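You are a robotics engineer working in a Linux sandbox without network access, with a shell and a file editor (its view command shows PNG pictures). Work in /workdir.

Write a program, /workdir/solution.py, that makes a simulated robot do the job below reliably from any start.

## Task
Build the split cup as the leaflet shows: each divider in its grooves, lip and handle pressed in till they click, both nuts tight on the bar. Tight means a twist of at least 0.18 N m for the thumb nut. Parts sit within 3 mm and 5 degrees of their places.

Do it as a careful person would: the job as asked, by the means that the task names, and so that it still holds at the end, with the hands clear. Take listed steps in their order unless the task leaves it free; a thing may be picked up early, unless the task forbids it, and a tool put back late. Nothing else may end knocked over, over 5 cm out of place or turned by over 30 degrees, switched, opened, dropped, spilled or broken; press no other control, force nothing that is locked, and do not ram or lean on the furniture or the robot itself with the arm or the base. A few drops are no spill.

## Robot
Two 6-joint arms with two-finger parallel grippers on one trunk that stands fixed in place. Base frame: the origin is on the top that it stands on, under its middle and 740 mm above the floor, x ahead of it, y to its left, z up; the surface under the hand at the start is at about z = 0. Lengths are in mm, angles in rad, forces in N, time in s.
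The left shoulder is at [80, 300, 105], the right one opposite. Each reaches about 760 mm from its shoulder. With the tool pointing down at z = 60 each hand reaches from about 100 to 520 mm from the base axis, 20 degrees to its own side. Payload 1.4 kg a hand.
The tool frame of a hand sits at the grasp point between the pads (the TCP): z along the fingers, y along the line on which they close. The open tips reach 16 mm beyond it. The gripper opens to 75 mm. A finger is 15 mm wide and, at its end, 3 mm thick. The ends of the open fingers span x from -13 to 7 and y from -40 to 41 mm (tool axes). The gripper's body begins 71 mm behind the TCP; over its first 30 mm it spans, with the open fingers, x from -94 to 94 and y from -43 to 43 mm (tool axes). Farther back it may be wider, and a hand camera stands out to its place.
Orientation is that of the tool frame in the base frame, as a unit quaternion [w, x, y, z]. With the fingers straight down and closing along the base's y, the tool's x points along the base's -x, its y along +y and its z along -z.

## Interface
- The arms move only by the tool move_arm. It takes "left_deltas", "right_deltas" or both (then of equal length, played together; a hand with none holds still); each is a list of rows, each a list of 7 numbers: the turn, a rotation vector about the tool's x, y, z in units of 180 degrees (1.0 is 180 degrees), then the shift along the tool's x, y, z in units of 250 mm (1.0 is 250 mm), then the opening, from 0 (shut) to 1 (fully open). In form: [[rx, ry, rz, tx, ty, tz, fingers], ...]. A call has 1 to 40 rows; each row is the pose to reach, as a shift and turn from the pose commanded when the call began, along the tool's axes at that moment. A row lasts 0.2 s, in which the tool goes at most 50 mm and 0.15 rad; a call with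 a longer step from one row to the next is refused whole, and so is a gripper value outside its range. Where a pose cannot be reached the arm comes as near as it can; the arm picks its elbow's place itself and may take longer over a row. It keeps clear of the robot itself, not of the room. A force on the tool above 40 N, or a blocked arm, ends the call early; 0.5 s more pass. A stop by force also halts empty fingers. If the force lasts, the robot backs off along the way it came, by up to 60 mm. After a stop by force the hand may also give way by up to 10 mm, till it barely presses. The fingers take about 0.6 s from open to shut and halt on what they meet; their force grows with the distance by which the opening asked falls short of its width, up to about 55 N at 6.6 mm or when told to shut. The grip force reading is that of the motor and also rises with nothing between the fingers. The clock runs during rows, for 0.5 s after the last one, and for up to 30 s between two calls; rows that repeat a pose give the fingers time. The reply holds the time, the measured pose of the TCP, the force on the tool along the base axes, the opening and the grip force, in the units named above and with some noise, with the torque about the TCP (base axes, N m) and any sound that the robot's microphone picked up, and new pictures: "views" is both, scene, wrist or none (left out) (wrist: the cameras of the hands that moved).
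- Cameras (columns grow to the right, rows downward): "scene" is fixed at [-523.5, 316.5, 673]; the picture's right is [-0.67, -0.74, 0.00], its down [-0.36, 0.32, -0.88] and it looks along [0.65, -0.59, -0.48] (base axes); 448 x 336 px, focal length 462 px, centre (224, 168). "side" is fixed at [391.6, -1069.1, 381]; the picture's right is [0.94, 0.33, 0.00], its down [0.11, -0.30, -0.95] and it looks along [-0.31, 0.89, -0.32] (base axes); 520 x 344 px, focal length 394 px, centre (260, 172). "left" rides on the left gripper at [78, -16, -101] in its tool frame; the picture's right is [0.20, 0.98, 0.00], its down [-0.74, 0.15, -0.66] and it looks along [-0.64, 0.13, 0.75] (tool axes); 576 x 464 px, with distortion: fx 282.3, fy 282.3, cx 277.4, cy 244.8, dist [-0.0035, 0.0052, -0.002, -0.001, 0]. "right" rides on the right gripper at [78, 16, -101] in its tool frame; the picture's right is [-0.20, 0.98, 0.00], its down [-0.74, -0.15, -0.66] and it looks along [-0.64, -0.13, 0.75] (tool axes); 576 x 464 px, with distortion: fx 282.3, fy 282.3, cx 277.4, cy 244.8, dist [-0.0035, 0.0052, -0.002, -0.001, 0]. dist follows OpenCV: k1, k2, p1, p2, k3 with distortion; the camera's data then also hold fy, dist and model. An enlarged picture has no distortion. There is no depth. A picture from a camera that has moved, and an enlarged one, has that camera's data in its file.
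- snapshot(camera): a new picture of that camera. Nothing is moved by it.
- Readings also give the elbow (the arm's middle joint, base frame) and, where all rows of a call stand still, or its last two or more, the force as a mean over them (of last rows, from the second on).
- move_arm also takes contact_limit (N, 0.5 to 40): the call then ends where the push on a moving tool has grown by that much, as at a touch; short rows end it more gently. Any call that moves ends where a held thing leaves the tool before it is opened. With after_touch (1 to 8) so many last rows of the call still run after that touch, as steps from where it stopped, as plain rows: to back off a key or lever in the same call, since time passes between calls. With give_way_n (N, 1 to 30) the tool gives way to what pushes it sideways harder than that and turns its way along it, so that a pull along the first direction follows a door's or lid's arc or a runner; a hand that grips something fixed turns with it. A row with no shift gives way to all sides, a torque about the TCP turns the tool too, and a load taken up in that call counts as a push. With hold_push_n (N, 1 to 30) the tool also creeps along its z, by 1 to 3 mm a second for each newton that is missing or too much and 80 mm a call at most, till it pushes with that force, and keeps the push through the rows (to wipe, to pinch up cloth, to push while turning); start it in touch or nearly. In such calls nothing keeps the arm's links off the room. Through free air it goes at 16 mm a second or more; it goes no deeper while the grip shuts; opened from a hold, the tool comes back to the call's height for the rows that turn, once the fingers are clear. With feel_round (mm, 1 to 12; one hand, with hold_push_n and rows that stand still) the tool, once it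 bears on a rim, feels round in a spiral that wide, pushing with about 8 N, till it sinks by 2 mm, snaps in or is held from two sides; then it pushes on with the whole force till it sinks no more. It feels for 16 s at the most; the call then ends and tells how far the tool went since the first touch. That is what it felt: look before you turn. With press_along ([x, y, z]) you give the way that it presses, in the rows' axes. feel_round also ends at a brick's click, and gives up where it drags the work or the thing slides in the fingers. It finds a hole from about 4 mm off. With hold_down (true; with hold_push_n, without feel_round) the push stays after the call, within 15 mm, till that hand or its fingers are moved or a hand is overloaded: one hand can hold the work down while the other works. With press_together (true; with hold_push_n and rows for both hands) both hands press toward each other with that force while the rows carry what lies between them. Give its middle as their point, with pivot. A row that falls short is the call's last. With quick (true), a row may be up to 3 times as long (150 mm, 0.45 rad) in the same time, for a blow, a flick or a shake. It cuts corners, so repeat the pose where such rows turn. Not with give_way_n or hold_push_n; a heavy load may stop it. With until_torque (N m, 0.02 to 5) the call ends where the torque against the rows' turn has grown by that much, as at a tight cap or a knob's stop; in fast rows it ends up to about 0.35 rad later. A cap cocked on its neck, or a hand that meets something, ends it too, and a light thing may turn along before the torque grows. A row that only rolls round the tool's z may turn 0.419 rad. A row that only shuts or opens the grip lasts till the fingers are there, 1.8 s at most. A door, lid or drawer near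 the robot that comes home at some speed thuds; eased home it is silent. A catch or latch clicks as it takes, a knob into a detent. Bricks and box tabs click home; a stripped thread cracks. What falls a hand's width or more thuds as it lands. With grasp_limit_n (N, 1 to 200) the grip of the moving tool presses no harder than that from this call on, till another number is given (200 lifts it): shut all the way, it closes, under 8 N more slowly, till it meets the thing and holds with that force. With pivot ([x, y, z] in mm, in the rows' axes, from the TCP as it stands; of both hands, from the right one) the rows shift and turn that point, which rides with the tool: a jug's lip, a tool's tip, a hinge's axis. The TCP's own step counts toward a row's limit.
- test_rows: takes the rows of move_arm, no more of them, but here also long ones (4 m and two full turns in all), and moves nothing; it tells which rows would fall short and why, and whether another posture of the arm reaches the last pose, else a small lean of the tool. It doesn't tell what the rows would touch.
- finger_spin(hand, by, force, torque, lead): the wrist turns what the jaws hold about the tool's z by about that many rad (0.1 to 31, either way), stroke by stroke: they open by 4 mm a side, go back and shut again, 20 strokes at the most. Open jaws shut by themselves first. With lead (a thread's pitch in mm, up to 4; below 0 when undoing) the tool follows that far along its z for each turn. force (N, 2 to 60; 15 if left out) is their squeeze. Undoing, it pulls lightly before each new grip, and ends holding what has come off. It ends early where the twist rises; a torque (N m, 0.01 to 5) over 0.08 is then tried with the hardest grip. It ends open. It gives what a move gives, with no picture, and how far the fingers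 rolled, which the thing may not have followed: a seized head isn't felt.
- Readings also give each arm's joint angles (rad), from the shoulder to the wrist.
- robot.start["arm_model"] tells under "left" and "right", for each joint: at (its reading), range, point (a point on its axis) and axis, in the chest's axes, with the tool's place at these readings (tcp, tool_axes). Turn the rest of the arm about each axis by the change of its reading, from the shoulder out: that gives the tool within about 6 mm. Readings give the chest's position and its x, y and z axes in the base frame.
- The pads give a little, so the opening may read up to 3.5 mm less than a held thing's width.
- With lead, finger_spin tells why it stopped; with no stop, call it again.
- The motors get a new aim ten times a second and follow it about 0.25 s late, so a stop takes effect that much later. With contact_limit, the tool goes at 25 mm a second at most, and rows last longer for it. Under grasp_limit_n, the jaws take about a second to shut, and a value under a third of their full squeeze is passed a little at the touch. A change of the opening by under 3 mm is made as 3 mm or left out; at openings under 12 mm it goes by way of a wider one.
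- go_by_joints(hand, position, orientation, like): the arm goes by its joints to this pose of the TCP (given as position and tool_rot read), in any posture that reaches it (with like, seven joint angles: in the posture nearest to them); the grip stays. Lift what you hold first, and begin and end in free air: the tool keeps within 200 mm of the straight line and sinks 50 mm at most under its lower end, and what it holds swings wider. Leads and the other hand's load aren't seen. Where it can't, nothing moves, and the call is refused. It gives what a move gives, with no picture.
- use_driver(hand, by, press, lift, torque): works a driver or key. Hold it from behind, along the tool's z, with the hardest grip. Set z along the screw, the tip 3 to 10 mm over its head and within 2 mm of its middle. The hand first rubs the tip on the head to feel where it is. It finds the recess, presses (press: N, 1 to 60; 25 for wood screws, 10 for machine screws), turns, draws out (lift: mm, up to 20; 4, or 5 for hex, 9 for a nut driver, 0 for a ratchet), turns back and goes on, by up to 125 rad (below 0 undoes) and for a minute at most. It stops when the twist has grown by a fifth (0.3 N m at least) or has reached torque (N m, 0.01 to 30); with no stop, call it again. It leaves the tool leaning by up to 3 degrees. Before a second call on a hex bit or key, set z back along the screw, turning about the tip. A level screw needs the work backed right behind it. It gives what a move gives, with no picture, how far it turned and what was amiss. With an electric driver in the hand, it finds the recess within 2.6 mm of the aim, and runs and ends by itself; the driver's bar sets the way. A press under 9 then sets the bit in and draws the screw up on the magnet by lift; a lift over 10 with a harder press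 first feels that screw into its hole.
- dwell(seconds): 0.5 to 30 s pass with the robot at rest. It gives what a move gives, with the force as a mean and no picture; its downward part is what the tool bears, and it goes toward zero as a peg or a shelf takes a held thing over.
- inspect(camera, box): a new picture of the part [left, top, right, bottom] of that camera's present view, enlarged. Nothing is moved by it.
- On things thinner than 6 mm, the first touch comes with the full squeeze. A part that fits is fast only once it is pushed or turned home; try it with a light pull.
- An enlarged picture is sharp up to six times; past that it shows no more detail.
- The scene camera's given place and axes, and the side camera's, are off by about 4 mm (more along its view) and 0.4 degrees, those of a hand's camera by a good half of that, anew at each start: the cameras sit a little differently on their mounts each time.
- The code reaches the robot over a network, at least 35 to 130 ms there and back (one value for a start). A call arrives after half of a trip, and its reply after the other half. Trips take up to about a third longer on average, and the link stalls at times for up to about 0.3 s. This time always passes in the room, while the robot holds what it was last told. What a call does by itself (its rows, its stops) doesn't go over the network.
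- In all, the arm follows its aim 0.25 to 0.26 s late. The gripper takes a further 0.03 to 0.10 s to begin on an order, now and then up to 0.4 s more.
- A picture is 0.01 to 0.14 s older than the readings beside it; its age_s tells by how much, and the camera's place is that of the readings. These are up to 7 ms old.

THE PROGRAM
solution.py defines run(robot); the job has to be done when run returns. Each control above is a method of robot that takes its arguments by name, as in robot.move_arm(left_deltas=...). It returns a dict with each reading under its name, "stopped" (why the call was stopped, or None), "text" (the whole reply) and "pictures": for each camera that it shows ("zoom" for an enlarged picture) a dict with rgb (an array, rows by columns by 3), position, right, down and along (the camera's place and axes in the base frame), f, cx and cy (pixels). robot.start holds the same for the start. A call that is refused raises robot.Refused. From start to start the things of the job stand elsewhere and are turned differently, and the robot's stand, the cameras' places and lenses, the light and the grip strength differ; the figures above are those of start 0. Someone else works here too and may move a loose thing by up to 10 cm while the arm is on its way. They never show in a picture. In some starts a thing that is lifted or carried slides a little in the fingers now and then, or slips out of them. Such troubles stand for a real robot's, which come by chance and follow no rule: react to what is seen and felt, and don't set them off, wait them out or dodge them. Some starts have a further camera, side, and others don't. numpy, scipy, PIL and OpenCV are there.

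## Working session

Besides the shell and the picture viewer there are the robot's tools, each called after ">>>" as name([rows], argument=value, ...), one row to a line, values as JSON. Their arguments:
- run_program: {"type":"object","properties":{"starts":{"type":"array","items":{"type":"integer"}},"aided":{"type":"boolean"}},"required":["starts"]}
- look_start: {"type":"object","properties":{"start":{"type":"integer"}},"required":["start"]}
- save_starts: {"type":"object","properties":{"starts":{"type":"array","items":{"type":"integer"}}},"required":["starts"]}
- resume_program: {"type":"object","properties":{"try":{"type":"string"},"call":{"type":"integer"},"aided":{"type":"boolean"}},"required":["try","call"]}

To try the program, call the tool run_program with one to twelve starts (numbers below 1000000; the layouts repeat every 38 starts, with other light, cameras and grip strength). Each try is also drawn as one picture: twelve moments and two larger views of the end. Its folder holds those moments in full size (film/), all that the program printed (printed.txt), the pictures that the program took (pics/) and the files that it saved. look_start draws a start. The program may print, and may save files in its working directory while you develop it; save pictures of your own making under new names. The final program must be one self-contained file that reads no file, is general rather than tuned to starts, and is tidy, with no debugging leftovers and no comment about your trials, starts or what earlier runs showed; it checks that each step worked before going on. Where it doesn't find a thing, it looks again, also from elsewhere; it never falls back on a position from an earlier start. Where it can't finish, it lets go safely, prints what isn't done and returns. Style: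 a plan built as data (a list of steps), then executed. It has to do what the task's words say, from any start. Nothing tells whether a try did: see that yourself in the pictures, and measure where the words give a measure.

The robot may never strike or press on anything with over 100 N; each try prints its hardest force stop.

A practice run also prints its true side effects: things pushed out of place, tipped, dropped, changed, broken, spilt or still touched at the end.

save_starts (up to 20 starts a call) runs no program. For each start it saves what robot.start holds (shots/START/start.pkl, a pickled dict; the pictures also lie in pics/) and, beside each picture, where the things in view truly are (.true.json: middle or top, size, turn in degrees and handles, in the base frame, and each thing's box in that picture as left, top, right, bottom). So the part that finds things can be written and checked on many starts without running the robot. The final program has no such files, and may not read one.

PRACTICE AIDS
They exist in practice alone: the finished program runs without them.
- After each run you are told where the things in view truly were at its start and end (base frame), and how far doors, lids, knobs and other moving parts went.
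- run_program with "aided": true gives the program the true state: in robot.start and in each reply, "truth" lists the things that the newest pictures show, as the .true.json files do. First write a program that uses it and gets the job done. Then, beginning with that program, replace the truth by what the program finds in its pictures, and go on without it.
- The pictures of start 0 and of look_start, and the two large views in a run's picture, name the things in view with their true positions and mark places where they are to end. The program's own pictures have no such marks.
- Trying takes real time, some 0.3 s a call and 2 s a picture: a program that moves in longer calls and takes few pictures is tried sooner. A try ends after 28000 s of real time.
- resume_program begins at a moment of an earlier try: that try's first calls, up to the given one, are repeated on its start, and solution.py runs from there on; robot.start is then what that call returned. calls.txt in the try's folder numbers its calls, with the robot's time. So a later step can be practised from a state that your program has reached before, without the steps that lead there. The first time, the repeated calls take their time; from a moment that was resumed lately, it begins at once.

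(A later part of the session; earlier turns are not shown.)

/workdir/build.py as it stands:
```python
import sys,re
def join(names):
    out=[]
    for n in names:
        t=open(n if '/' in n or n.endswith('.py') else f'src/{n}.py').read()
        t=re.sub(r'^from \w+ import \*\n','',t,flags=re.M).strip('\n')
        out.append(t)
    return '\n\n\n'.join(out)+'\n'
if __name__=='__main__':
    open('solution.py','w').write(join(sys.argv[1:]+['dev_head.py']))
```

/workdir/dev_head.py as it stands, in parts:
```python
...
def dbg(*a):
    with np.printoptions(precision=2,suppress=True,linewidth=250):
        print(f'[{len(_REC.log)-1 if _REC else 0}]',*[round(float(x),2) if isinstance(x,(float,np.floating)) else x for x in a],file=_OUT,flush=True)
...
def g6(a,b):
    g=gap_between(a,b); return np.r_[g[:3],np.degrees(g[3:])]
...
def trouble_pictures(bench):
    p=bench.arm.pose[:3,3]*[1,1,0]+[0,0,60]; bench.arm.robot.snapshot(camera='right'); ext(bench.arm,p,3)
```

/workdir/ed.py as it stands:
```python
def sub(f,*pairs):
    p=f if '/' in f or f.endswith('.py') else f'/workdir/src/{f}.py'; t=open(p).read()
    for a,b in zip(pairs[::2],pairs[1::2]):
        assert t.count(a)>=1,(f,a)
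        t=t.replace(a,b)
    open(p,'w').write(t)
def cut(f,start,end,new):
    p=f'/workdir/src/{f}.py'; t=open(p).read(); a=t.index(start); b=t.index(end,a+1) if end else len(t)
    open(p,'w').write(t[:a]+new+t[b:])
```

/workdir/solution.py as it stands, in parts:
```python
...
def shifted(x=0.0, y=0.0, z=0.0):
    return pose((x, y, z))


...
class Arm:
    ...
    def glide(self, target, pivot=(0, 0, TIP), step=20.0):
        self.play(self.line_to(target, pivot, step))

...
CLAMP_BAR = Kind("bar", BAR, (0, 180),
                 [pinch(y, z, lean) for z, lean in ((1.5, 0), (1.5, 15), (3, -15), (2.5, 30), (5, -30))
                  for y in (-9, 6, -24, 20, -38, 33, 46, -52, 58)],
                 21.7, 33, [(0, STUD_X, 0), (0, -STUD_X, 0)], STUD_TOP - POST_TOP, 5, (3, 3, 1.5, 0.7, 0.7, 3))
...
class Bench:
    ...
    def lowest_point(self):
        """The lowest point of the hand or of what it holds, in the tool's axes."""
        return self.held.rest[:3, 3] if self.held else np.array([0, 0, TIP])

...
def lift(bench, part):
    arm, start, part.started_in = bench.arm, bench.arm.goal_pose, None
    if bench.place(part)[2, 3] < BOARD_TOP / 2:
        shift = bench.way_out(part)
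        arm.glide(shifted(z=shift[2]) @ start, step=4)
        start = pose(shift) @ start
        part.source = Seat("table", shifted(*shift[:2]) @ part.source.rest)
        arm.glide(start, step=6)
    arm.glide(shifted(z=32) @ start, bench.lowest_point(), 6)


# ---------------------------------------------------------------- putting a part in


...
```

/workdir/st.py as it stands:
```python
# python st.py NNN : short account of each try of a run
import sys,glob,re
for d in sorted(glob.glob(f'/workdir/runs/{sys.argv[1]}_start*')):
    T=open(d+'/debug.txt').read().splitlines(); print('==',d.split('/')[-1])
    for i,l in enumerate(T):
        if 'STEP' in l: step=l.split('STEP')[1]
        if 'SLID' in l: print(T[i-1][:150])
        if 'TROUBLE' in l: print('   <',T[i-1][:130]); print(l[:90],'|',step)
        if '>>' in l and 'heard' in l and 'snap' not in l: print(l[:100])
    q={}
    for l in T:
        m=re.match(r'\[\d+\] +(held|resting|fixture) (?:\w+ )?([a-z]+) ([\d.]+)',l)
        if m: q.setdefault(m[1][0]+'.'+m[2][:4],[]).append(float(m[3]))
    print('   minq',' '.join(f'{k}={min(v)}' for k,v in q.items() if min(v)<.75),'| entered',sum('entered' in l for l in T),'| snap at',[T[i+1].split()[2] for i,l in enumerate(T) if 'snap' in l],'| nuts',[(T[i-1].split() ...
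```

View /workdir/runs/034_start396/film.png

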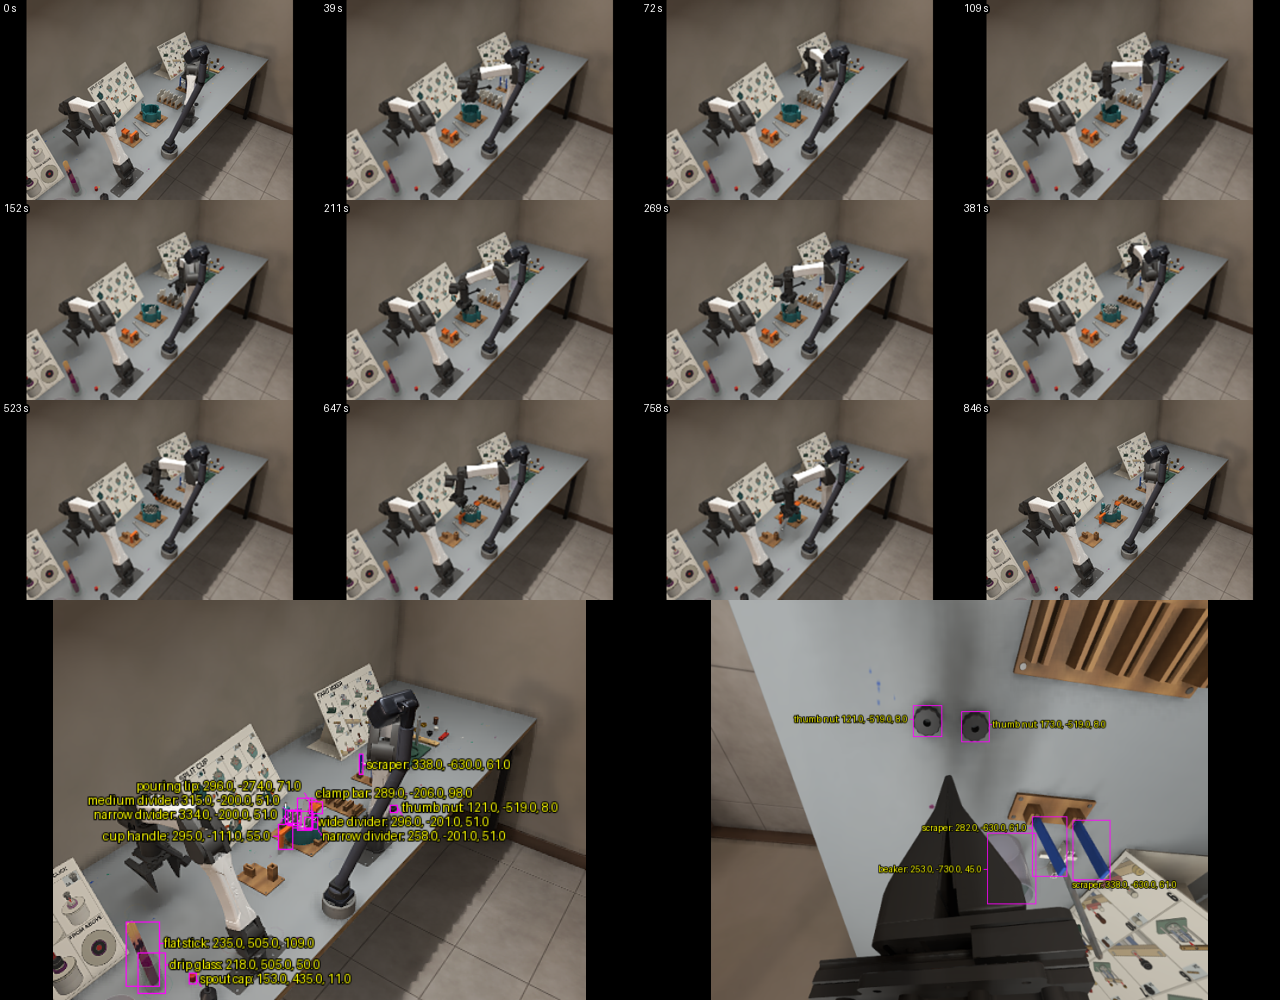

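```bash
cd /workdir && ls runs/034_start396 runs/034_start396/film; ls runs/034_start396/pics | grep png | tail -16; sed -n '540,650p' runs/034_start396/calls.txt | cut -c1-110 | awk 'NR<60'
```

```text
runs/034_start396:
calls.txt
film
film.png
pics
printed.txt
solution.py

runs/034_start396/film:
00_0s.png
01_39s.png
02_72s.png
03_109s.png
04_152s.png
05_211s.png
06_269s.png
07_381s.png
08_523s.png
09_647s.png
10_758s.png
11_846s.png
502_zoom.png
512_zoom.png
513_zoom.png
520_zoom.png
531_zoom.png
532_zoom.png
536_zoom.png
537_zoom.png
545_zoom.png
546_zoom.png
551_zoom.png
552_zoom.png
565_zoom.png
566_zoom.png
581_zoom.png
594_zoom.png
540 673.6 s move_arm
541 674.4 s move_arm
542 675.2 s move_arm
543 676.6 s move_arm
544 676.7 s inspect
545 678.7 s move_arm
546 681.4 s move_arm
547 688.2 s move_arm
548 689.4 s move_arm
549 690.4 s move_arm
550 691.6 s move_arm
551 692.5 s move_arm
552 693.4 s move_arm
553 694.4 s move_arm
554 695.4 s move_arm
555 696.6 s move_arm
556 697.5 s move_arm
557 698.3 s move_arm
558 705.1 s move_arm
559 706.3 s move_arm
560 707.5 s move_arm
561 708.8 s move_arm
562 710.0 s move_arm
563 711.1 s move_arm
564 711.9 s move_arm
565 718.8 s move_arm
566 720.0 s move_arm
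567 721.0 s move_arm
568 722.2 s move_arm
569 723.0 s move_arm
570 723.8 s move_arm
571 730.6 s move_arm
572 731.9 s move_arm
573 733.1 s move_arm
574 734.5 s move_arm
575 735.3 s move_arm
576 736.1 s move_arm
577 742.9 s move_arm
578 744.4 s move_arm
579 745.4 s move_arm
580 746.6 s move_arm
581 747.4 s move_arm
582 748.2 s move_arm
583 755.1 s move_arm
584 756.4 s move_arm
585 757.6 s move_arm
586 758.8 s move_arm
587 759.7 s move_arm
588 760.5 s move_arm
589 761.5 s move_arm
590 762.7 s move_arm
591 764.0 s move_arm
592 764.8 s move_arm
593 765.6 s move_arm
594 766.6 s move_arm
595 767.8 s move_arm
596 769.1 s move_arm
597 769.9 s move_arm
598 770.7 s move_arm
```

```bash
cd /workdir && python - <<'E'
import cv2,numpy as np
d='runs/034_start396/'
a=[cv2.imread(d+'pics/581_zoom.png'),cv2.imread(d+'pics/594_zoom.png')]
f=cv2.imread(d+'film/10_758s.png'); print(f.shape)
H,W=f.shape[:2]; a.append(f[int(H*.33):int(H*.78),int(W*.28):int(W*.7)])
cv2.imwrite('pics/a.png',np.hstack([cv2.resize(x,(500,403),interpolation=cv2.INTER_CUBIC) for x in a]))
E
sed -n '520,546p' runs/034_start396/calls.txt | tr '\n' ';'
```

```text
(400, 640, 3)
520 652.7 s move_arm;521 653.9 s move_arm;522 655.1 s move_arm;523 656.3 s move_arm;524 657.5 s move_arm;525 658.7 s move_arm;526 660.0 s move_arm;527 661.2 s move_arm;528 662.4 s move_arm;529 663.4 s move_arm;530 664.6 s move_arm;531 664.7 s inspect;532 666.5 s move_arm;533 667.7 s move_arm;534 668.7 s move_arm;535 669.5 s move_arm;536 670.3 s move_arm;537 671.1 s move_arm;538 671.9 s move_arm;539 672.8 s move_arm;540 673.6 s move_arm;541 674.4 s move_arm;542 675.2 s move_arm;543 676.6 s move_arm;544 676.7 s inspect;545 678.7 s move_arm;546 681.4 s move_arm;
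```

View /workdir/pics/a.png

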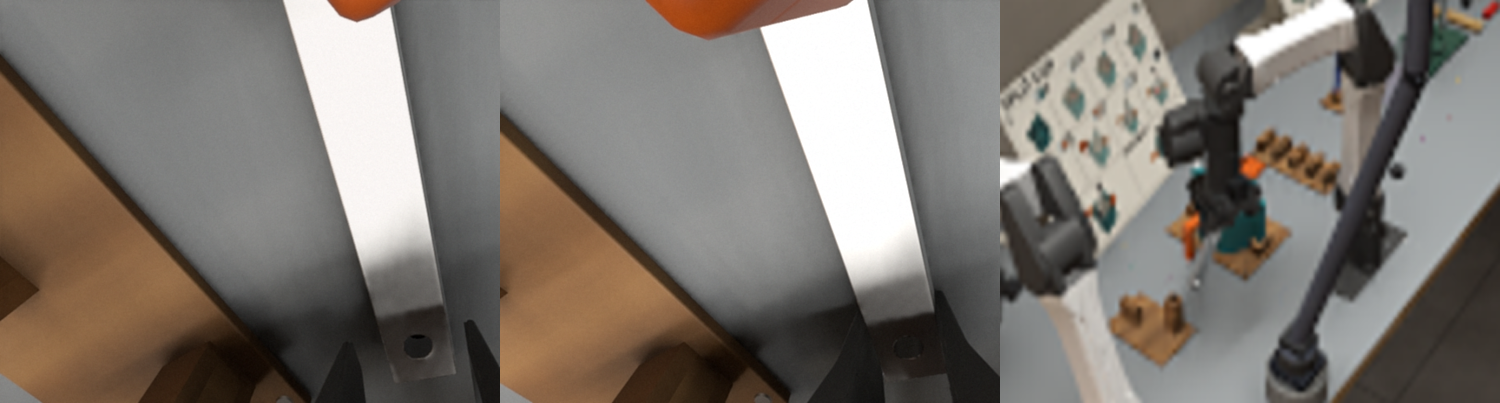

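```bash
cd /workdir && cp solution.py final_034.py && python - <<'E'
from ed import *
sub('job','''        arm.glide(start, step=6)
    arm.glide(shifted(z=32) @ start, bench.lowest_point(), 6)
''','''        arm.glide(start, step=6)
        dbg("  shifted", g6(start, arm.pose), arm.force)  #DBG
        if part.kind is CLAMP_BAR: trouble_pictures(bench)  #DBG
    arm.glide(shifted(z=32) @ start, bench.lowest_point(), 6)
    if part.kind is CLAMP_BAR: dbg("  lifted", g6(arm.goal_pose, arm.pose), arm.force); trouble_pictures(bench)  #DBG
''')
E
python build.py $(cat LIB)
```

```text
(no output)
```

>>> run_program(starts=[396,393,394,402])

```text
start 396: the program ran to its end; ended at 1458 s after 1138 calls; force stops 0; side effects: none; picture: runs/035_start396/film.png
truly, at the start (base frame, mm): narrow divider middle [254.0, -425.0, 47.0], turned -90.0 degrees; medium divider middle [374.0, -425.0, 47.0], turned -90.0 degrees; wide divider middle [336.0, -425.0, 47.0], turned -90.0 degrees; medium divider middle [216.0, -425.0, 47.0], turned -90.0 degrees; narrow divider middle [294.0, -425.0, 47.0], turned -90.0 degrees; clamp bar middle [276.0, -67.0, 6.0], turned -107.0 degrees; thumb nut middle [121.0, -519.0, 8.0], turned -110.0 degrees; thumb nut middle [173.0, -519.0, 8.0], turned -81.0 degrees; cup handle middle [231.0, 50.0, 42.0], turned -90.0 degrees; pouring lip middle [301.0, 48.0, 39.0], turned -90.0 degrees; scraper middle [282.0, -630.0, 61.0], turned -90.0 degrees; beaker middle [253.0, -730.0, 45.0], turned -90.0 degrees; scraper middle [338.0, -630.0, 61.0], turned -90.0 degrees; paddle middle [363.0, -730.0, 83.0], turned -90.0 degrees; flat stick middle [235.0, 505.0, 109.0], turned 180.0 degrees; drip glass middle [218.0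, 505.0, 50.0], turned -90.0 degrees
truly, at the end (base frame, mm): narrow divider middle [333.0, -201.0, 51.0], turned 90.0 degrees; medium divider middle [276.0, -200.0, 51.0], turned 90.0 degrees; wide divider middle [295.0, -201.0, 51.0], turned 90.0 degrees; medium divider middle [314.0, -201.0, 51.0], turned 90.0 degrees; narrow divider middle [257.0, -200.0, 51.0], turned 90.0 degrees; clamp bar middle [294.0, -200.0, 99.0], turned 90.0 degrees; thumb nut middle [363.0, -201.0, 112.0], turned 97.0 degrees; thumb nut middle [225.0, -200.0, 112.0], turned 104.0 degrees; cup handle middle [295.0, -111.0, 55.0], turned -90.0 degrees; pouring lip middle [294.0, -274.0, 71.0], turned -90.0 degrees; scraper middle [282.0, -630.0, 61.0], turned -90.0 degrees; scraper middle [338.0, -630.0, 61.0], turned -90.0 degrees; flat stick middle [235.0, 505.0, 109.0], turned 180.0 degrees; drip glass middle [218.0, 505.0, 50.0], turned -90.0 degrees; beaker middle [253.0, -730.0, 45.0], turned -90.0 degrees; spout cap middle [153.0, 435.0, 11.0], turned -90.0 degrees
The split cup is built.
cpu 72 calls 1139 pictures 191

start 393: the program ran to its end; ended at 1378 s after 1048 calls; force stops 0; side effects: none; picture: runs/035_start393/film.png
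truly, at the start (base frame, mm): narrow divider middle [254.0, -425.0, 47.0], turned -90.0 degrees; medium divider middle [374.0, -425.0, 47.0], turned -90.0 degrees; wide divider middle [336.0, -425.0, 47.0], turned -90.0 degrees; medium divider middle [216.0, -425.0, 47.0], turned -90.0 degrees; narrow divider middle [294.0, -425.0, 47.0], turned -90.0 degrees; clamp bar middle [207.0, -66.0, 6.0], turned -75.0 degrees; thumb nut middle [159.0, -463.0, 8.0], turned -103.0 degrees; thumb nut middle [317.0, -557.0, 8.0], turned -103.0 degrees; cup handle middle [231.0, 50.0, 42.0], turned -90.0 degrees; pouring lip middle [301.0, 48.0, 39.0], turned -90.0 degrees; scraper middle [278.0, -630.0, 61.0], turned -89.0 degrees; beaker middle [253.0, -730.0, 45.0], turned -90.0 degrees; scraper middle [338.0, -630.0, 61.0], turned -90.0 degrees; paddle middle [363.0, -730.0, 83.0], turned -90.0 degrees; mixer stand middle [278.0, -910.0, 77.0], turned -90.0 degrees; spout middle [78.0, 450.0, 26.0], turned -90.0 degrees
truly, at the end (base frame, mm): narrow divider middle [332.0, -202.0, 51.0], turned 89.0 degrees; medium divider middle [275.0, -200.0, 51.0], turned 90.0 degrees; wide divider middle [294.0, -201.0, 51.0], turned 90.0 degrees; medium divider middle [313.0, -201.0, 51.0], turned 90.0 degrees; narrow divider middle [256.0, -199.0, 51.0], turned 90.0 degrees; clamp bar middle [295.0, -200.0, 99.0], turned -90.0 degrees; thumb nut middle [364.0, -201.0, 112.0], turned 63.0 degrees; thumb nut middle [226.0, -200.0, 112.0], turned 14.0 degrees; cup handle middle [295.0, -111.0, 55.0], turned -90.0 degrees; pouring lip middle [294.0, -274.0, 71.0], turned -90.0 degrees; scraper middle [278.0, -630.0, 61.0], turned -89.0 degrees; scraper middle [338.0, -630.0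, 61.0], turned -90.0 degrees; beaker middle [253.0, -730.0, 45.0], turned -90.0 degrees; paddle middle [363.0, -730.0, 83.0], turned -90.0 degrees; split cup middle [295.0, -196.0, 59.0], turned -90.0 degrees; spout middle [78.0, 450.0, 26.0], turned -90.0 degrees
The split cup is built.
cpu 71 calls 1049 pictures 189

start 394: the program ran to its end; ended at 1344 s after 1068 calls; force stops 0; side effects: none; picture: runs/035_start394/film.png
truly, at the start (base frame, mm): narrow divider middle [254.0, -425.0, 47.0], turned -90.0 degrees; medium divider middle [374.0, -425.0, 47.0], turned -90.0 degrees; wide divider middle [336.0, -425.0, 47.0], turned -90.0 degrees; medium divider middle [216.0, -425.0, 47.0], turned -90.0 degrees; narrow divider middle [294.0, -425.0, 47.0], turned -90.0 degrees; clamp bar middle [260.0, -61.0, 6.0], turned -80.0 degrees; thumb nut middle [171.0, -558.0, 8.0], turned -108.0 degrees; thumb nut middle [243.0, -510.0, 8.0], turned -81.0 degrees; cup handle middle [231.0, 50.0, 42.0], turned -90.0 degrees; pouring lip middle [301.0, 48.0, 39.0], turned -90.0 degrees; scraper middle [278.0, -630.0, 61.0], turned -90.0 degrees; scraper middle [338.0, -630.0, 61.0], turned -90.0 degrees; beaker middle [253.0, -730.0, 45.0], turned -90.0 degrees; paddle middle [363.0, -730.0, 83.0], turned -90.0 degrees; flat stick middle [235.0, 505.0, 109.0], turned 180.0 degrees; drip glass middle [218.0, 505.0, 50.0], turned -90.0 degrees
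truly, at the end (base frame, mm): narrow divider middle [333.0, -201.0, 51.0], turned 90.0 degrees; medium divider middle [276.0, -200.0, 51.0], turned 90.0 degrees; wide divider middle [295.0, -201.0, 51.0], turned 90.0 degrees; medium divider middle [314.0, -201.0, 51.0], turned 90.0 degrees; narrow divider middle [256.0, -200.0, 51.0], turned 90.0 degrees; clamp bar middle [294.0, -201.0, 99.0], turned -91.0 degrees; thumb nut middle [364.0, -201.0, 112.0], turned 35.0 degrees; thumb nut middle [226.0, -200.0, 112.0], turned 78.0 degrees; cup handle middle [295.0, -111.0, 55.0], turned -90.0 degrees; pouring lip middle [294.0, -274.0, 71.0], turned -90.0 degrees; scraper middle [278.0, -630.0, 61.0], turned -90.0 degrees; scraper middle [338.0, -630.0, 61.0], turned -90.0 degrees; flat stick middle [235.0, 505.0, 109.0], turned 180.0 degrees; drip glass middle [218.0, 505.0, 50.0], turned -90.0 degrees; beaker middle [253.0, -730.0, 45.0], turned -90.0 degrees; spout cap middle [153.0, 435.0, 11.0], turned -90.0 degrees
The split cup is built.
cpu 70 calls 1069 pictures 193

start 402: the program ran to its end; ended at 1357 s after 1094 calls; force stops 0; side effects: none; picture: runs/035_start402/film.png
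truly, at the start (base frame, mm): narrow divider middle [254.0, -425.0, 47.0], turned -90.0 degrees; medium divider middle [374.0, -425.0, 47.0], turned -90.0 degrees; wide divider middle [336.0, -425.0, 47.0], turned -90.0 degrees; medium divider middle [216.0, -425.0, 47.0], turned -90.0 degrees; narrow divider middle [294.0, -425.0, 47.0], turned -90.0 degrees; clamp bar middle [268.0, -78.0, 6.0], turned -84.0 degrees; thumb nut middle [163.0, -519.0, 8.0], turned -108.0 degrees; thumb nut middle [283.0, -541.0, 8.0], turned -59.0 degrees; cup handle middle [231.0, 50.0, 42.0], turned -90.0 degrees; pouring lip middle [301.0, 48.0, 39.0], turned -90.0 degrees; scraper middle [278.0, -630.0, 61.0], turned -90.0 degrees; scraper middle [338.0, -630.0, 61.0], turned -90.0 degrees; beaker middle [253.0, -730.0, 45.0], turned -90.0 degrees; flat stick middle [235.0, 505.0, 109.0], turned 180.0 degrees; drip glass middle [218.0, 505.0, 50.0], turned -90.0 degrees; paddle middle [363.0, -730.0, 83.0], turned -90.0 degrees
truly, at the end (base frame, mm): narrow divider middle [333.0, -201.0, 51.0], turned 90.0 degrees; medium divider middle [276.0, -199.0, 51.0], turned 90.0 degrees; wide divider middle [295.0, -200.0, 51.0], turned 90.0 degrees; medium divider middle [314.0, -200.0, 51.0], turned 90.0 degrees; narrow divider middle [257.0, -200.0, 51.0], turned 90.0 degrees; clamp bar middle [295.0, -200.0, 99.0], turned -91.0 degrees; thumb nut middle [363.0, -200.0, 112.0], turned 65.0 degrees; thumb nut middle [225.0, -200.0, 112.0], turned 72.0 degrees; cup handle middle [295.0, -110.0, 55.0], turned -90.0 degrees; pouring lip middle [294.0, -274.0, 71.0], turned -91.0 degrees; scraper middle [278.0, -630.0, 61.0], turned -90.0 degrees; flat stick middle [235.0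, 505.0, 109.0], turned 180.0 degrees; scraper middle [338.0, -630.0, 61.0], turned -90.0 degrees; drip glass middle [218.0, 505.0, 50.0], turned -90.0 degrees; beaker middle [253.0, -730.0, 45.0], turned -90.0 degrees; split cup middle [294.0, -196.0, 59.0], turned -90.0 degrees
The split cup is built.
cpu 72 calls 1095 pictures 201
```

```bash
cd /workdir; python st.py 035 | cut -c1-220; for s in 396 394 402 393; do echo == $s; awk '/STEP keep the bar/{f=1} /STEP click in the lip/{f=0} f' runs/035_start$s/debug.txt | cut -c1-150; awk '/STEP lay the bar/{f=1} /STEP screw the first/{f=0} f' runs/035_start$s/debug.txt | grep -E "holds|grip|way out|shifted|lifted|entered" | cut -c1-150; done; ls runs/034_start394/pics | wc -l
```

```text
== 035_start393
[510]   held handle 0.51 [ 0.37 -0.33 -0.14  0.14 -2.04  0.02] slid 0.87 [ 0.28 -0.73 -6.32 -2.28 -0.63 -0.07]
   minq h.hand=0.51 | entered 10 | snap at ['19', '19'] | nuts [('10', '0.11'), ('10', '-0.12')] twist 0.53
== 035_start394
[568]   held bar 0.81 [-0.2   0.17 -0.82  0.04  0.26 -0.17] slid 0.91 [-0.04  0.22 -3.24  2.6   0.27  0.  ]
[630]   held nut 0.29 [-0.02  0.06  0.12  0.1  -0.03  0.01] slid 0.86 [ 0.05  0.36 -5.88  1.51 -0.05  0.09]
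   minq f.cup=0.74 h.nut=0.29 | entered 10 | snap at ['19', '14'] | nuts [('10', '-0.82'), ('10', '-0.1')] twist 0.56
== 035_start396
   minq f.cup=0.72 | entered 10 | snap at ['19', '19'] | nuts [('10', '-0.98'), ('10', '0.03')] twist 0.58
== 035_start402
   minq  | entered 10 | snap at ['19', '14'] | nuts [('10', '-0.69'), ('10', '0.13')] twist 0.55
== 396
[398] STEP keep the bar in reach 0
[398]   holds [5.16 7.04 7.9  7.94 8.77] tips [ 0.  58.   1.5] lean 0.0 heading 163.83
[539]   holds [5.16 7.04 7.9  8.77 8.77] tips [ 0.  58.   1.5] lean 0.0 heading 163.83
[567]   grip 21.4 [-0.42 -1.31  1.01 -0.29  0.03  0.33]
[568]   way out 9.35 [ 7.5  12.99  7.  ]
[570]   shifted [-1.3  -1.38 -2.88 -0.31  0.42  0.54] [-0.5 -1.  -1.6]
[573]   lifted [-1.6  -1.31 -4.87 -0.34  0.91  0.3 ] [ 0.3 -1.2 -3. ]
[605]   entered [-0.13  1.02  9.83] [ 0.23  0.05 -0.  ] [ 2.   0.8 -0.5]
== 394
[404] STEP keep the bar in reach 0
[404]   holds [ 4.29 10.18 14.28 15.38 16.49] tips [ 0.  58.   1.5] lean 0.0 heading 10.56
[526]   holds [ 4.29 10.18 14.28 15.38 16.39] tips [ 0.  58.   1.5] lean 0.0 heading 10.56
[554]   grip 21.4 [-0.83  1.54  0.62  0.54  0.36  0.07]
[555]   way out 13.9 [0. 0. 7.]
[557]   shifted [-0.71 -0.32 -3.92 -0.25  0.16 -0.03] [-2.5 -2.  -1. ]
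[560]   lifted [-0.12  0.8  -3.26 -0.02 -0.04 -0.14] [ 6.1  3.7 -3.3]
[588]   entered [-0.22  1.25 10.15] [ 0.03  0.14 -0.07] [ 0.5  0.  -0.3]
== 402
[419] STEP keep the bar in reach 0
[419]   holds [ 6.28 10.16 17.57 17.77 19.13] tips [ 0.  58.   1.5] lean 0.0 heading 6.24
[535]   holds [ 6.28 10.16 17.69 19.96 20.24] tips [ 0.  58.   1.5] lean 0.0 heading 6.24
[561]   grip 21.3 [-0.05 -1.18  0.74 -0.59  0.16  0.12]
[562]   way out 8.57 [ 0. 15.  7.]
[564]   shifted [ 1.9   0.49 -2.16 -0.27 -0.27  0.  ] [-6.2 -5.8 -2.5]
[567]   lifted [ 1.8   0.1  -4.73 -0.4  -0.15  0.  ] [ 0.5 -0.1 -2.4]
[618]   entered [0.41 2.63 9.46] [ 0.4  -0.29  0.24] [1.  1.1 0.1]
== 393
[412] STEP keep the bar in reach 0
[412]   holds [6.21 6.94 8.05 9.62 9.89] tips [  0.  -38.    1.5] lean 0.0 heading 14.45
[538]   holds [6.21 6.94 8.05 9.62 9.89] tips [  0.  -38.    1.5] lean 0.0 heading 14.45
[563]   grip 21.5 [ 0.58  0.72  0.46  0.01 -0.12 -0.02]
[564]   way out 10.66 [0. 0. 7.]
[566]   shifted [ 0.46  0.94 -0.81  0.02 -0.23  0.09] [ 2.2  2.2 -1.4]
[569]   lifted [-0.44 -1.31 -2.62 -0.25 -0.02 -0.02] [ 0.5 -0.2 -3.3]
[598]   entered [ 0.46 -0.8  10.93] [ 0.13 -0.19  0.07] [-0.2 -1.  -0.4]
442
```

```bash
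cd /workdir && for s in 393 394 402; do echo $s $(ls runs/034_start$s/pics | grep 'right.png' | sort -n | tail -5 | tr '\n' ' '); done; python - <<'E'
import cv2,numpy as np,glob,os
ims=[]
for s in (394,402):
    F=sorted(glob.glob(f'runs/034_start{s}/pics/*.png'),key=lambda f:int(os.path.basename(f).split('_')[0]))
    for i,f in enumerate(F):
        if f.endswith('right.png') and int(os.path.basename(f).split('_')[0])>560:
            for g in F[i-1:i+2]:
                im=cv2.resize(cv2.imread(g),(400,322),interpolation=cv2.INTER_AREA); cv2.putText(im,f'{s} '+os.path.basename(g),(5,15),0,.5,(0,255,255)); ims.append(im)
print(len(ims))
cv2.imwrite('pics/a.png',np.vstack([np.hstack(ims[i:i+3]) for i in range(0,len(ims),3)]))
E
```

```text
393 058_right.png 410_right.png 417_right.png 425_right.png 432_right.png
394 987_right.png 990_right.png 993_right.png 996_right.png 1002_right.png
402 393_right.png 401_right.png 408_right.png 637_right.png 642_right.png
66
```

View /workdir/pics/a.png

```text
read_image /workdir/pics/a.png failed: ret.returncode=1, ret.stderr=b'convert: the picture is 1200x7084 pixels; each side may be at most 4096\n'
```

```bash
cd /workdir && ls runs/034_start394/pics | grep png | sort -n | awk -F_ '$1>640' | sed 's/.png//;s/_zoom/z/;s/_right/R/' | tr '\n' ' '; echo; ls runs/034_start402/pics | grep png | sort -n | awk -F_ '$1>600 && $1<700' | sed 's/.png//;s/_zoom/z/;s/_right/R/' | tr '\n' ' '; echo; ls runs/034_start393/pics | grep png | sort -n | awk -F_ '$1>800' | sed 's/.png//;s/_zoom/z/;s/_right/R/' | tr '\n' ' '
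cat > pp.py <<'E'
# python pp.py NNN_startS n n n ... : montage of a try's pictures
import cv2,numpy as np,glob,sys
ims=[]
for a in sys.argv[1:]:
    if '_start' in a: d=a; continue
    im=cv2.resize(cv2.imread(glob.glob(f'runs/{d}/pics/{int(a):03d}_*.png')[0]),(380,306),interpolation=cv2.INTER_AREA); cv2.putText(im,d[4:]+' '+a,(5,15),0,.5,(0,255,255)); ims.append(im)
while len(ims)>4 and len(ims)%4: ims.append(ims[0]*0)
cv2.imwrite('pics/a.png',np.vstack([np.hstack(ims[i:i+4]) for i in range(0,len(ims),4)]))
E
```

```text
646z 647z 662z 669R 674R 675z 676z 682R 683z 684z 688R 691R 694R 697R 700R 703R 710R 711z 712z 726z 733z 741z 742z 748z 749z 751z 752z 763z 764z 779z 780z 792z 793z 806z 807z 819z 820z 833z 834z 846z 847z 865z 866z 886z 887z 909z 910z 939z 940z 955z 962R 968R 969z 970z 975R 976z 977z 981R 984R 987R 990R 993R 996R 1002R 1003z 1004z 1019z 1034z 1043z 1044z 1048z 1049z 1051z 1052z 1064z 1065z 1078z 1079z 1091z 1092z 1104z 1106z 1121z 1122z 1134z 1135z 1147z 1148z 1163z 1164z 1184z 1185z 1208z 1209z 1240z 1241z 
605z 606z 615z 616z 630z 637R 642R 643z 645z 659z 676z 686z 687z 697z 698z 
808z 809z 830z 831z 858z 859z 888z 889z 903z 945z 966z 975z 976z 983z 984z 988z 989z 1000z 1001z 1014z 1015z 1031z 1032z 1045z 1046z 1061z 1062z 1076z 1077z 1089z 1090z 1105z 1106z 1126z 1127z 1150z 1151z 1164z 1165z 
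```

```bash
cd /workdir && python pp.py 034_start394 662 669 675 711 955 962 969 1003 034_start402 630 637 034_start393 903 945
```

```text
(no output)
```

View /workdir/pics/a.png

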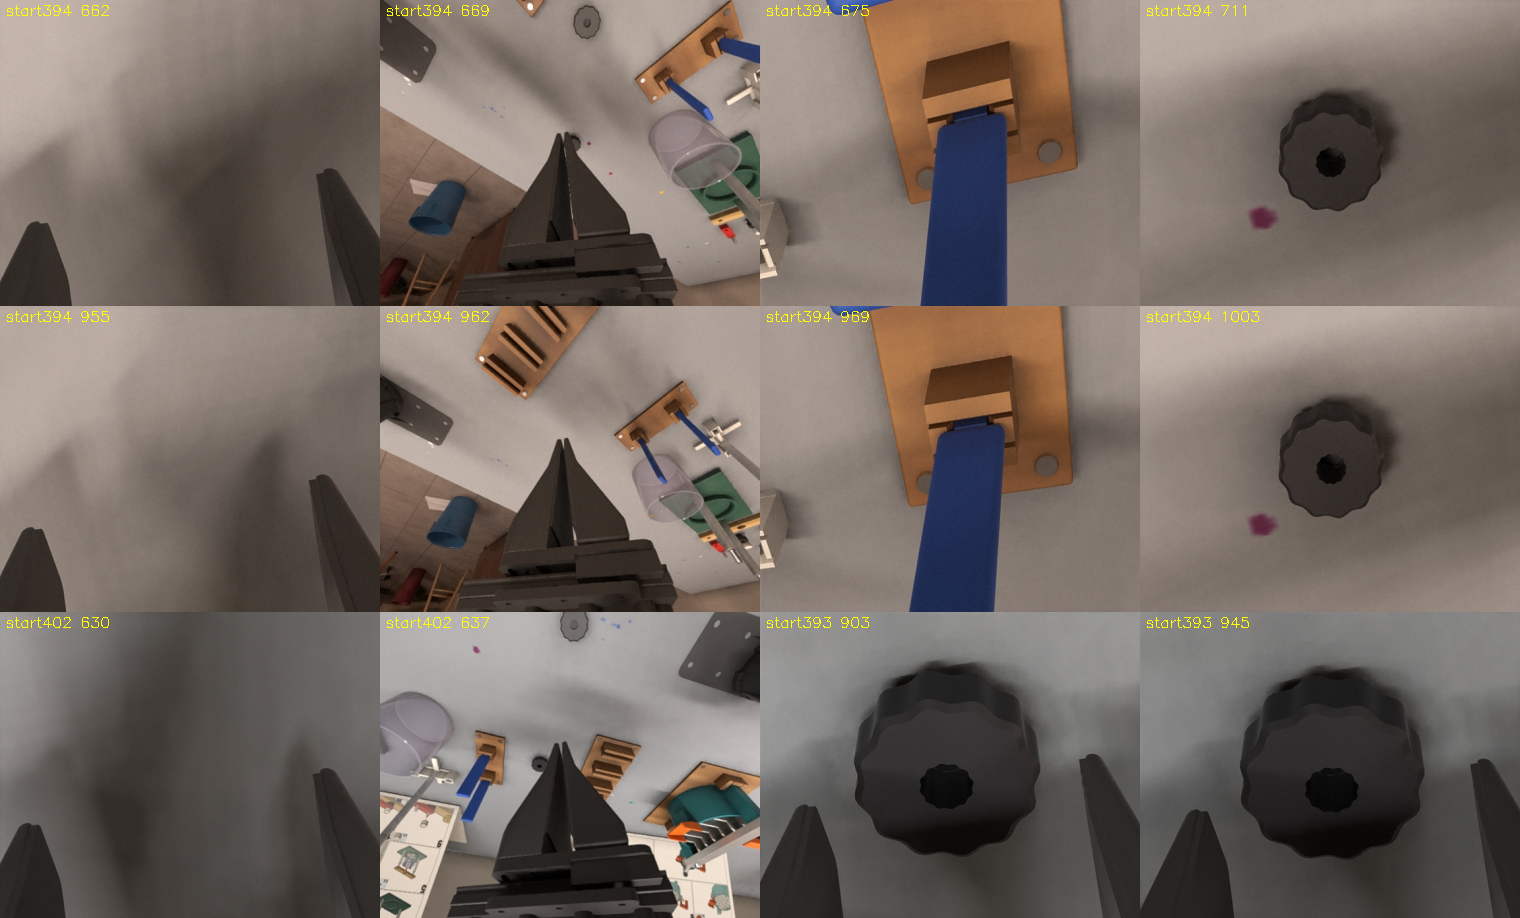

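```bash
cd /workdir && cat rp.py; cat t_hold.py | head -30; grep -n "holds" runs/035_start393/debug.txt | tail -2; cat runs/034_start393/pics/903_zoom.json | head -c 600; echo; cat runs/034_start393/pics/945_zoom.json | head -c 600
```

```text
# replay a recorded try with the present sources up to a call; gives the bench
from dev import *
import builtins; builtins.dbg=lambda *a:0; builtins.g6=g6; builtins.t6=t6; builtins.truth=lambda *a:0
import plan
class Stop(BaseException): pass
class Rob:
    class Refused(Exception): pass
    def __init__(s,L,stop): s.L=L; s.i=0; s.stop=stop; s.start=s.full(L[0][2])
    def full(s,r): return dict(r,pictures={k:unpack(v) for k,v in r.get('pictures',{}).items()})
    def __getattr__(s,name):
        def call(**kw):
            s.i+=1
            if s.i>s.stop: raise Stop
            if s.L[s.i][0]!=name: print('deviates at',s.i); raise Stop
            return s.full(s.L[s.i][2])
        return call
def replay(run,stop):
    if isinstance(stop,str): stop=int([l for l in open(f'/workdir/runs/{run}/debug.txt') if stop in l][0].split(']')[0][1:])
    r=Rob(load(run),stop); b=plan.Bench(plan.Arm(r))
    def tp(b): r.i+=2
    builtins.trouble_pictures=tp
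    try:
        for s in plan.PLAN: plan.carry_out(b,s)
    except Stop: pass
    return b
from dev import *
import builtins; builtins.dbg=lambda *a:0
from plan import *
L=load('022_start21'); s=dict(L[0][2]); s['pictures']={k:unpack(v) for k,v in s['pictures'].items()}
class R: start=s
arm=Arm(R); b=Bench(arm)
b.frames['cup']=shifted(279.5,-216)@turned(z=45); b.frames['stand']=shifted(282,60)@turned(z=45); b.frames['rack']=shifted(250,-450)
src={POURING_LIP:('stand',LIP_IN_STAND),CUP_HANDLE:('stand',HANDLE_IN_STAND)}
for st in PLAN:
    if st.action is fit:
        k,m,rest=st.arguments; p=Part(k,*src.get(k,('rack',shifted(0,0,6)) if k in DIVIDERS else ('table',shifted(500,0)))); b.parts.append(p)
        print(k.name,[(round(b.room_for_hand(b.place(p)@h,k.opening,p),1).item(),round(b.room_for_hand(b.place(p)@h,round(k.width),p),1).item(),round(b.room_for_hand(b.frames['cup']@rest@h,round(k.width),p),1).item(),round(b.room_for_hand(b.frames['cup']@rest@h,round(k.width+7),p),1).item()) for h in k.holds[:9]])
        p.holder,p.rest='cup',rest
242:[606]   holds [0.26 0.26 0.32 0.39 0.64] tips [ 0.  -3.   1.5] lean 0.0 heading -58.09
385:[820]   holds [ 1.95  6.9  10.01 11.29 12.14] tips [ 0.  -3.   1.5] lean 0.0 heading 1.21
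{"position": [229.2, -551.5, 137.2], "right": [0.1766, 0.9842, -0.0133], "down": [0.6986, -0.1158, 0.7061], "along": [0.6934, -0.134, -0.708], "f": 1401.7, "cx": 299.7, "cy": 442.5, "age_s": 0.08}
{"position": [228.7, -551.4, 138.4], "right": [0.1755, 0.9845, -0.0045], "down": [0.6982, -0.1213, 0.7055], "along": [0.694, -0.1271, -0.7087], "f": 1400.6, "cx": 317.0, "cy": 449.7, "age_s": 0.086}
```

```bash
cd /workdir && python - <<'E'
import glob,re
for d in sorted(glob.glob('runs/03[035]_start*')):
    T=open(d+'/debug.txt').read().splitlines(); out=[]
    for i,l in enumerate(T):
        if ' grip ' in l and ('held nut' in T[i+1] or 'held bar' in T[i+1]):
            g=re.findall(r'-?[\d.]+',l.split('grip')[1]); out.append(f"{T[i+1].split()[2]} s{'/'.join(T[i-1].split()[2:])} [{','.join(g[1:4])}]")
    print(d[5:],' | '.join(out))
E
sed -n '385,396p' runs/035_start393/debug.txt | cut -c1-160
```

```text
030_start211 bar s3/0.53 [0.03,0.65,0.65] | bar s6/0.47 [0.08,-0.54,0.18] | nut s8/0.89 [0.05,1.2,0.97] | nut s8/1.48 [-0.03,0.04,2.77]
030_start249 bar s3/0.49 [0.34,-0.47,0.39] | bar s1/0.56 [0.28,-0.2,-0.61] | nut s3/0.27 [0.24,0.34,0.48] | nut s2/0.55 [0.82,-0.5,0.69]
030_start287 bar s8/0.74 [1.43,-1.36,1.24] | bar s5/0.38 [0.17,0.27,-0.85] | nut s3/0.44 [0.19,-0.29,0.89] | nut s0/0.41 [-0.04,0.22,-0.38]
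030_start52 bar s4/0.46 [-0.,1.15,0.72] | bar s4/0.5 [0.2,0.8,0.86] | nut s7/0.57 [-0.34,-0.,0.57] | nut s5/0.51 [-0.25,0.26,0.64]
033_start380 bar s8/1.2 [-1.03,-3.42,2.13] | nut s2/0.47 [-0.02,-0.07,0.41] | nut s2/0.22 [-0.56,-0.18,-0.59]
033_start381 bar s8/0.7 [-1.64,-3.85,1.05] | nut s0/0.32 [0.28,-0.29,0.37] | nut s4/0.49 [-0.46,-0.23,0.47]
033_start382 bar s8/0.87 [0.55,1.22,0.73] | nut s1/0.56 [-0.41,0.25,0.38] | nut s1/0.51 [-0.62,0.43,0.41]
033_start383 bar s4/0.54 [0.46,1.63,0.76] | nut s2/0.59 [0.87,-0.22,0.04] | nut s0/0.27 [-0.04,0.14,-0.13]
033_start384 bar s8/1.62 [-0.98,-3.66,1.11] | nut s2/0.56 [-0.05,0.41,0.12] | nut s7/0.47 [0.4,-0.48,0.22]
033_start385 bar s8/1.41 [-0.12,0.45,0.08] | nut s2/0.26 [0.79,-0.16,-0.04] | nut s1/0.44 [-0.14,0.01,0.09]
033_start386 bar s8/0.98 [-0.17,-2.31,0.74] | nut s2/0.36 [0.14,-0.52,0.49] | nut s8/0.66 [1.48,0.77,0.47]
033_start387 bar s4/0.43 [0.61,0.2,-0.09] | nut s8/1.0 [-0.28,0.02,0.29] | nut s8/1.02 [-0.59,0.41,0.31]
033_start388 bar s8/1.04 [-0.12,-0.55,0.76] | nut s5/0.51 [0.46,0.26,0.39] | nut s5/0.53 [0.53,-0.38,0.49]
033_start390 bar s0/0.45 [-1.49,-2.95,1.04] | nut s8/0.92 [-0.96,-1.23,0.96] | nut s0/0.55 [-0.04,0.29,0.71]
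033_start391 bar s5/0.51 [-0.19,0.06,0.12] | nut s4/0.47 [0.33,0.5,0.2] | nut s4/0.59 [0.83,-0.48,0.48]
033_start392 bar s8/1.23 [-2.1,-5.13,1.44] | nut s8/0.66 [0.47,-0.78,0.23] | nut s8/0.91 [0.02,0.3,0.09]
035_start393 bar s5/0.2 [0.58,0.72,0.46] | nut s1/0.59 [0.08,-0.33,0.37] | nut s5/0.27 [-0.57,0.08,0.41]
035_start394 bar s8/1.79 [-0.83,1.54,0.62] | nut s1/0.49 [-0.36,0.37,0.35] | nut s2/0.48 [0.06,-0.43,0.15]
035_start396 bar s8/1.55 [-0.42,-1.31,1.01] | nut s8/1.23 [0.41,-1.37,1.09] | nut s8/0.63 [0.67,-0.31,0.46]
035_start402 bar s8/0.66 [-0.05,-1.18,0.74] | nut s1/0.49 [0.61,-0.19,0.15] | nut s7/0.45 [0.35,-0.14,0.43]
[820]   holds [ 1.95  6.9  10.01 11.29 12.14] tips [ 0.  -3.   1.5] lean 0.0 heading 1.21
[834]   resting nut 0.94 [-0.83 -0.72  0.39 -0.02  0.05 -0.24]
[837]   settle 2 0.62
[844]   settle 5 0.27
[845]   grip 28.1 [-0.57  0.08  0.41 -0.01 -0.04 -0.09]
[846]   held nut 0.96 [ 0.06  0.01  0.27 -0.23  0.07  0.01] slid 0.97 [ 0.02 -0.24  0.54 -0.5   0.05 -0.02]
[846]   way out 58.48 [0. 0. 7.]
[848]   shifted [ 0.91 -0.72  0.48 -0.01 -0.04  0.03] [ 0.37 -1.1  -0.51]
[855]   held nut 0.89 [ 0.02  0.08 -0.03  0.05 -0.03 -0.  ] slid 0.89 [ 0.02  0.11 -0.06  0.09 -0.01 -0.  ]
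[855]   fixture cup 0.85 [ 0.32  0.53  0.51 -0.15 -0.33 -0.43]
[864]   settle 8 1.08
[866]   held nut 0.87 [ 0.01  0.04 -0.   -0.02 -0.05 -0.01] slid 0.87 [ 0.01  0.05 -0.01 -0.02 -0.07 -0.05]
```

```bash
cd /workdir && grep -l "left the tool" runs/*/printed.txt | while read f; do echo $f $(grep "left the tool" $f | cut -c1-70 | head -2); done; ls -d runs/*/ | wc -l; cat runs/0{2[2-9],3}*/printed.txt | grep Trying | sed 's/first\|second\|wide\|medium\|narrow//g' | cut -c1-120 | sort | uniq -c | sort -rn | head -30; grep -n -B12 -A14 "TROUBLE" runs/030_start52/debug.txt | cut -c1-170 | head -60
```

```text
runs/030_start52/printed.txt Trying to lay the bar over the studs: stopped in row 6 (right hand): t
runs/034_start396/printed.txt Trying to take the hand clear: stopped in row 26 (right hand): the hel
119
     12 Trying to screw the  nut tight: the nut isn't seen between the fingers.
     12 Trying to put back what is in hand: the nut isn't seen between the fingers.
     12 Trying to lay the bar over the studs: the hand met something on its way down.
     12 Trying to lay the bar over the studs: the bar leaves the hand no room.
     12 Trying to find the bar: a place is out of the arm's reach.
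      9 Trying to screw the  nut tight: the nut isn't where it was.
      7 Trying to click in the handle: the hand met something on its way down.
      7 Trying to click in the handle: the cup isn't to be seen.
      6 Trying to screw the  nut tight: the arm fell short of a place.
      6 Trying to put back what is in hand: the handle isn't seen between the fingers.
      6 Trying to put back what is in hand: the hand met something on its way down.
      6 Trying to empty the hand: the hand met something on its way down.
      6 Trying to click in the lip: a place is out of the arm's reach.
      6 Trying to click in the handle: the handle isn't seen between the fingers.
      5 Trying to screw the  nut tight: the fingers don't get round the nut.
      5 Trying to keep the bar in reach: the bar isn't to be seen.
      4 Trying to slide in the   divider: INJECTED drop.
      4 Trying to click in the lip: INJECTED drop.
      4 Trying to click in the handle: INJECTED drop.
      3 Trying to click in the lip: the hand met something on its way down.
      3 Trying to click in the handle: the cup isn't where it was.
      2 Trying to screw the  nut tight: the hand met something on its way down.
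      2 Trying to screw the  nut tight: INJECTED drop.
      2 Trying to lay the bar over the studs: the bar isn't where it was.
      2 Trying to lay the bar over the studs: INJECTED drop.
      2 Trying to click in the handle: the handle isn't in its place.
      1 Trying to take the hand clear: stopped in row 26 (right hand): the held thing left the tool; the commanded pose is now t
      1 Trying to lay the bar over the studs: the bar doesn't go in.
      1 Trying to lay the bar over the studs: stopped in row 6 (right hand): the held thing left the tool; the commanded pose is
      1 Trying to keep the bar in reach: the bar isn't where it was.
227-[556]   fixture cup 0.87 [-0.05 -0.04  0.17 -0.17  0.09  0.11]
228-[556]   resting handle 0.79 [-0.01  0.17  0.37 -0.57 -0.65 -0.27]
229-[556]   SEATED handle [-0.01  0.16  0.37] [-0.57 -0.64 -0.28]
230-[556] STEP lay the bar over the studs 0
231-[556]   holds [ 5.29 10.18 14.33 15.44 16.28] tips [ 0.  58.   1.5] lean 0.0 heading 10.53
232-[570]   resting bar 0.95 [-0.22 -0.31 -1.2  -1.52 -0.84  0.47]
233-[571]   settle 0 0.44
234-[577]   settle 4 0.46
235-[578]   grip 21.4 [-0.    1.15  0.72  0.2   0.07  0.08]
236-[579]   held bar 0.88 [ 0.77 -0.02 -0.25 -0.09 -0.86  0.27] slid 0.88 [ 0.19 -1.01  1.64 -0.77 -0.32  0.06]
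237-[579]   way out 12.15 [0. 0. 7.]
238-[583]   >> {'stopped': 'stopped in row 6 (right hand): the held thing left the tool; the commanded pose is now the measured one', 'stopped in row 6 (right hand)': 'th
239:[583] TROUBLE stopped in row 6 (right hand): the held thing left the tool; the commanded pose is now the measured one
240-[585] ext picture
241-[585] STEP lay the bar over the studs 1
242-[600]   find bar 0.95 0.92 [257.85 -53.64  -0.62] 101.56
243-[601]   find bar 0.68 0.92 [239.76 -56.87  -1.88] 101.47
244-[601]   holds [ 4.28  7.8  14.33 15.95 16.93] tips [ 0.  58.   1.5] lean 0.0 heading 11.56
245-[615]   resting bar 0.96 [ 0.86  0.05 -0.93 -1.31 -0.96  0.48]
246-[620]   settle 4 0.78
247-[626]   settle 4 0.5
248-[627]   grip 21.4 [0.2  0.8  0.86 0.17 0.02 0.07]
249-[628]   held bar 0.93 [ 0.48 -0.19 -0.43  0.11 -1.73  0.04] slid 0.87 [ 0.06 -0.79 -0.09  0.41  0.11 -0.  ]
250-[628]   way out 14.34 [0. 0. 7.]
251-[637]   held bar 0.85 [-0.27  0.26 -1.1   0.07  1.17 -0.09] slid 0.88 [ 0.1   0.51 -2.67  1.46 -0.31 -0.12]
252-[637]   fixture cup 0.9 [ 1.19  0.21  0.12  0.04 -0.11 -0.26]
253-[646]   settle 8 0.7
```

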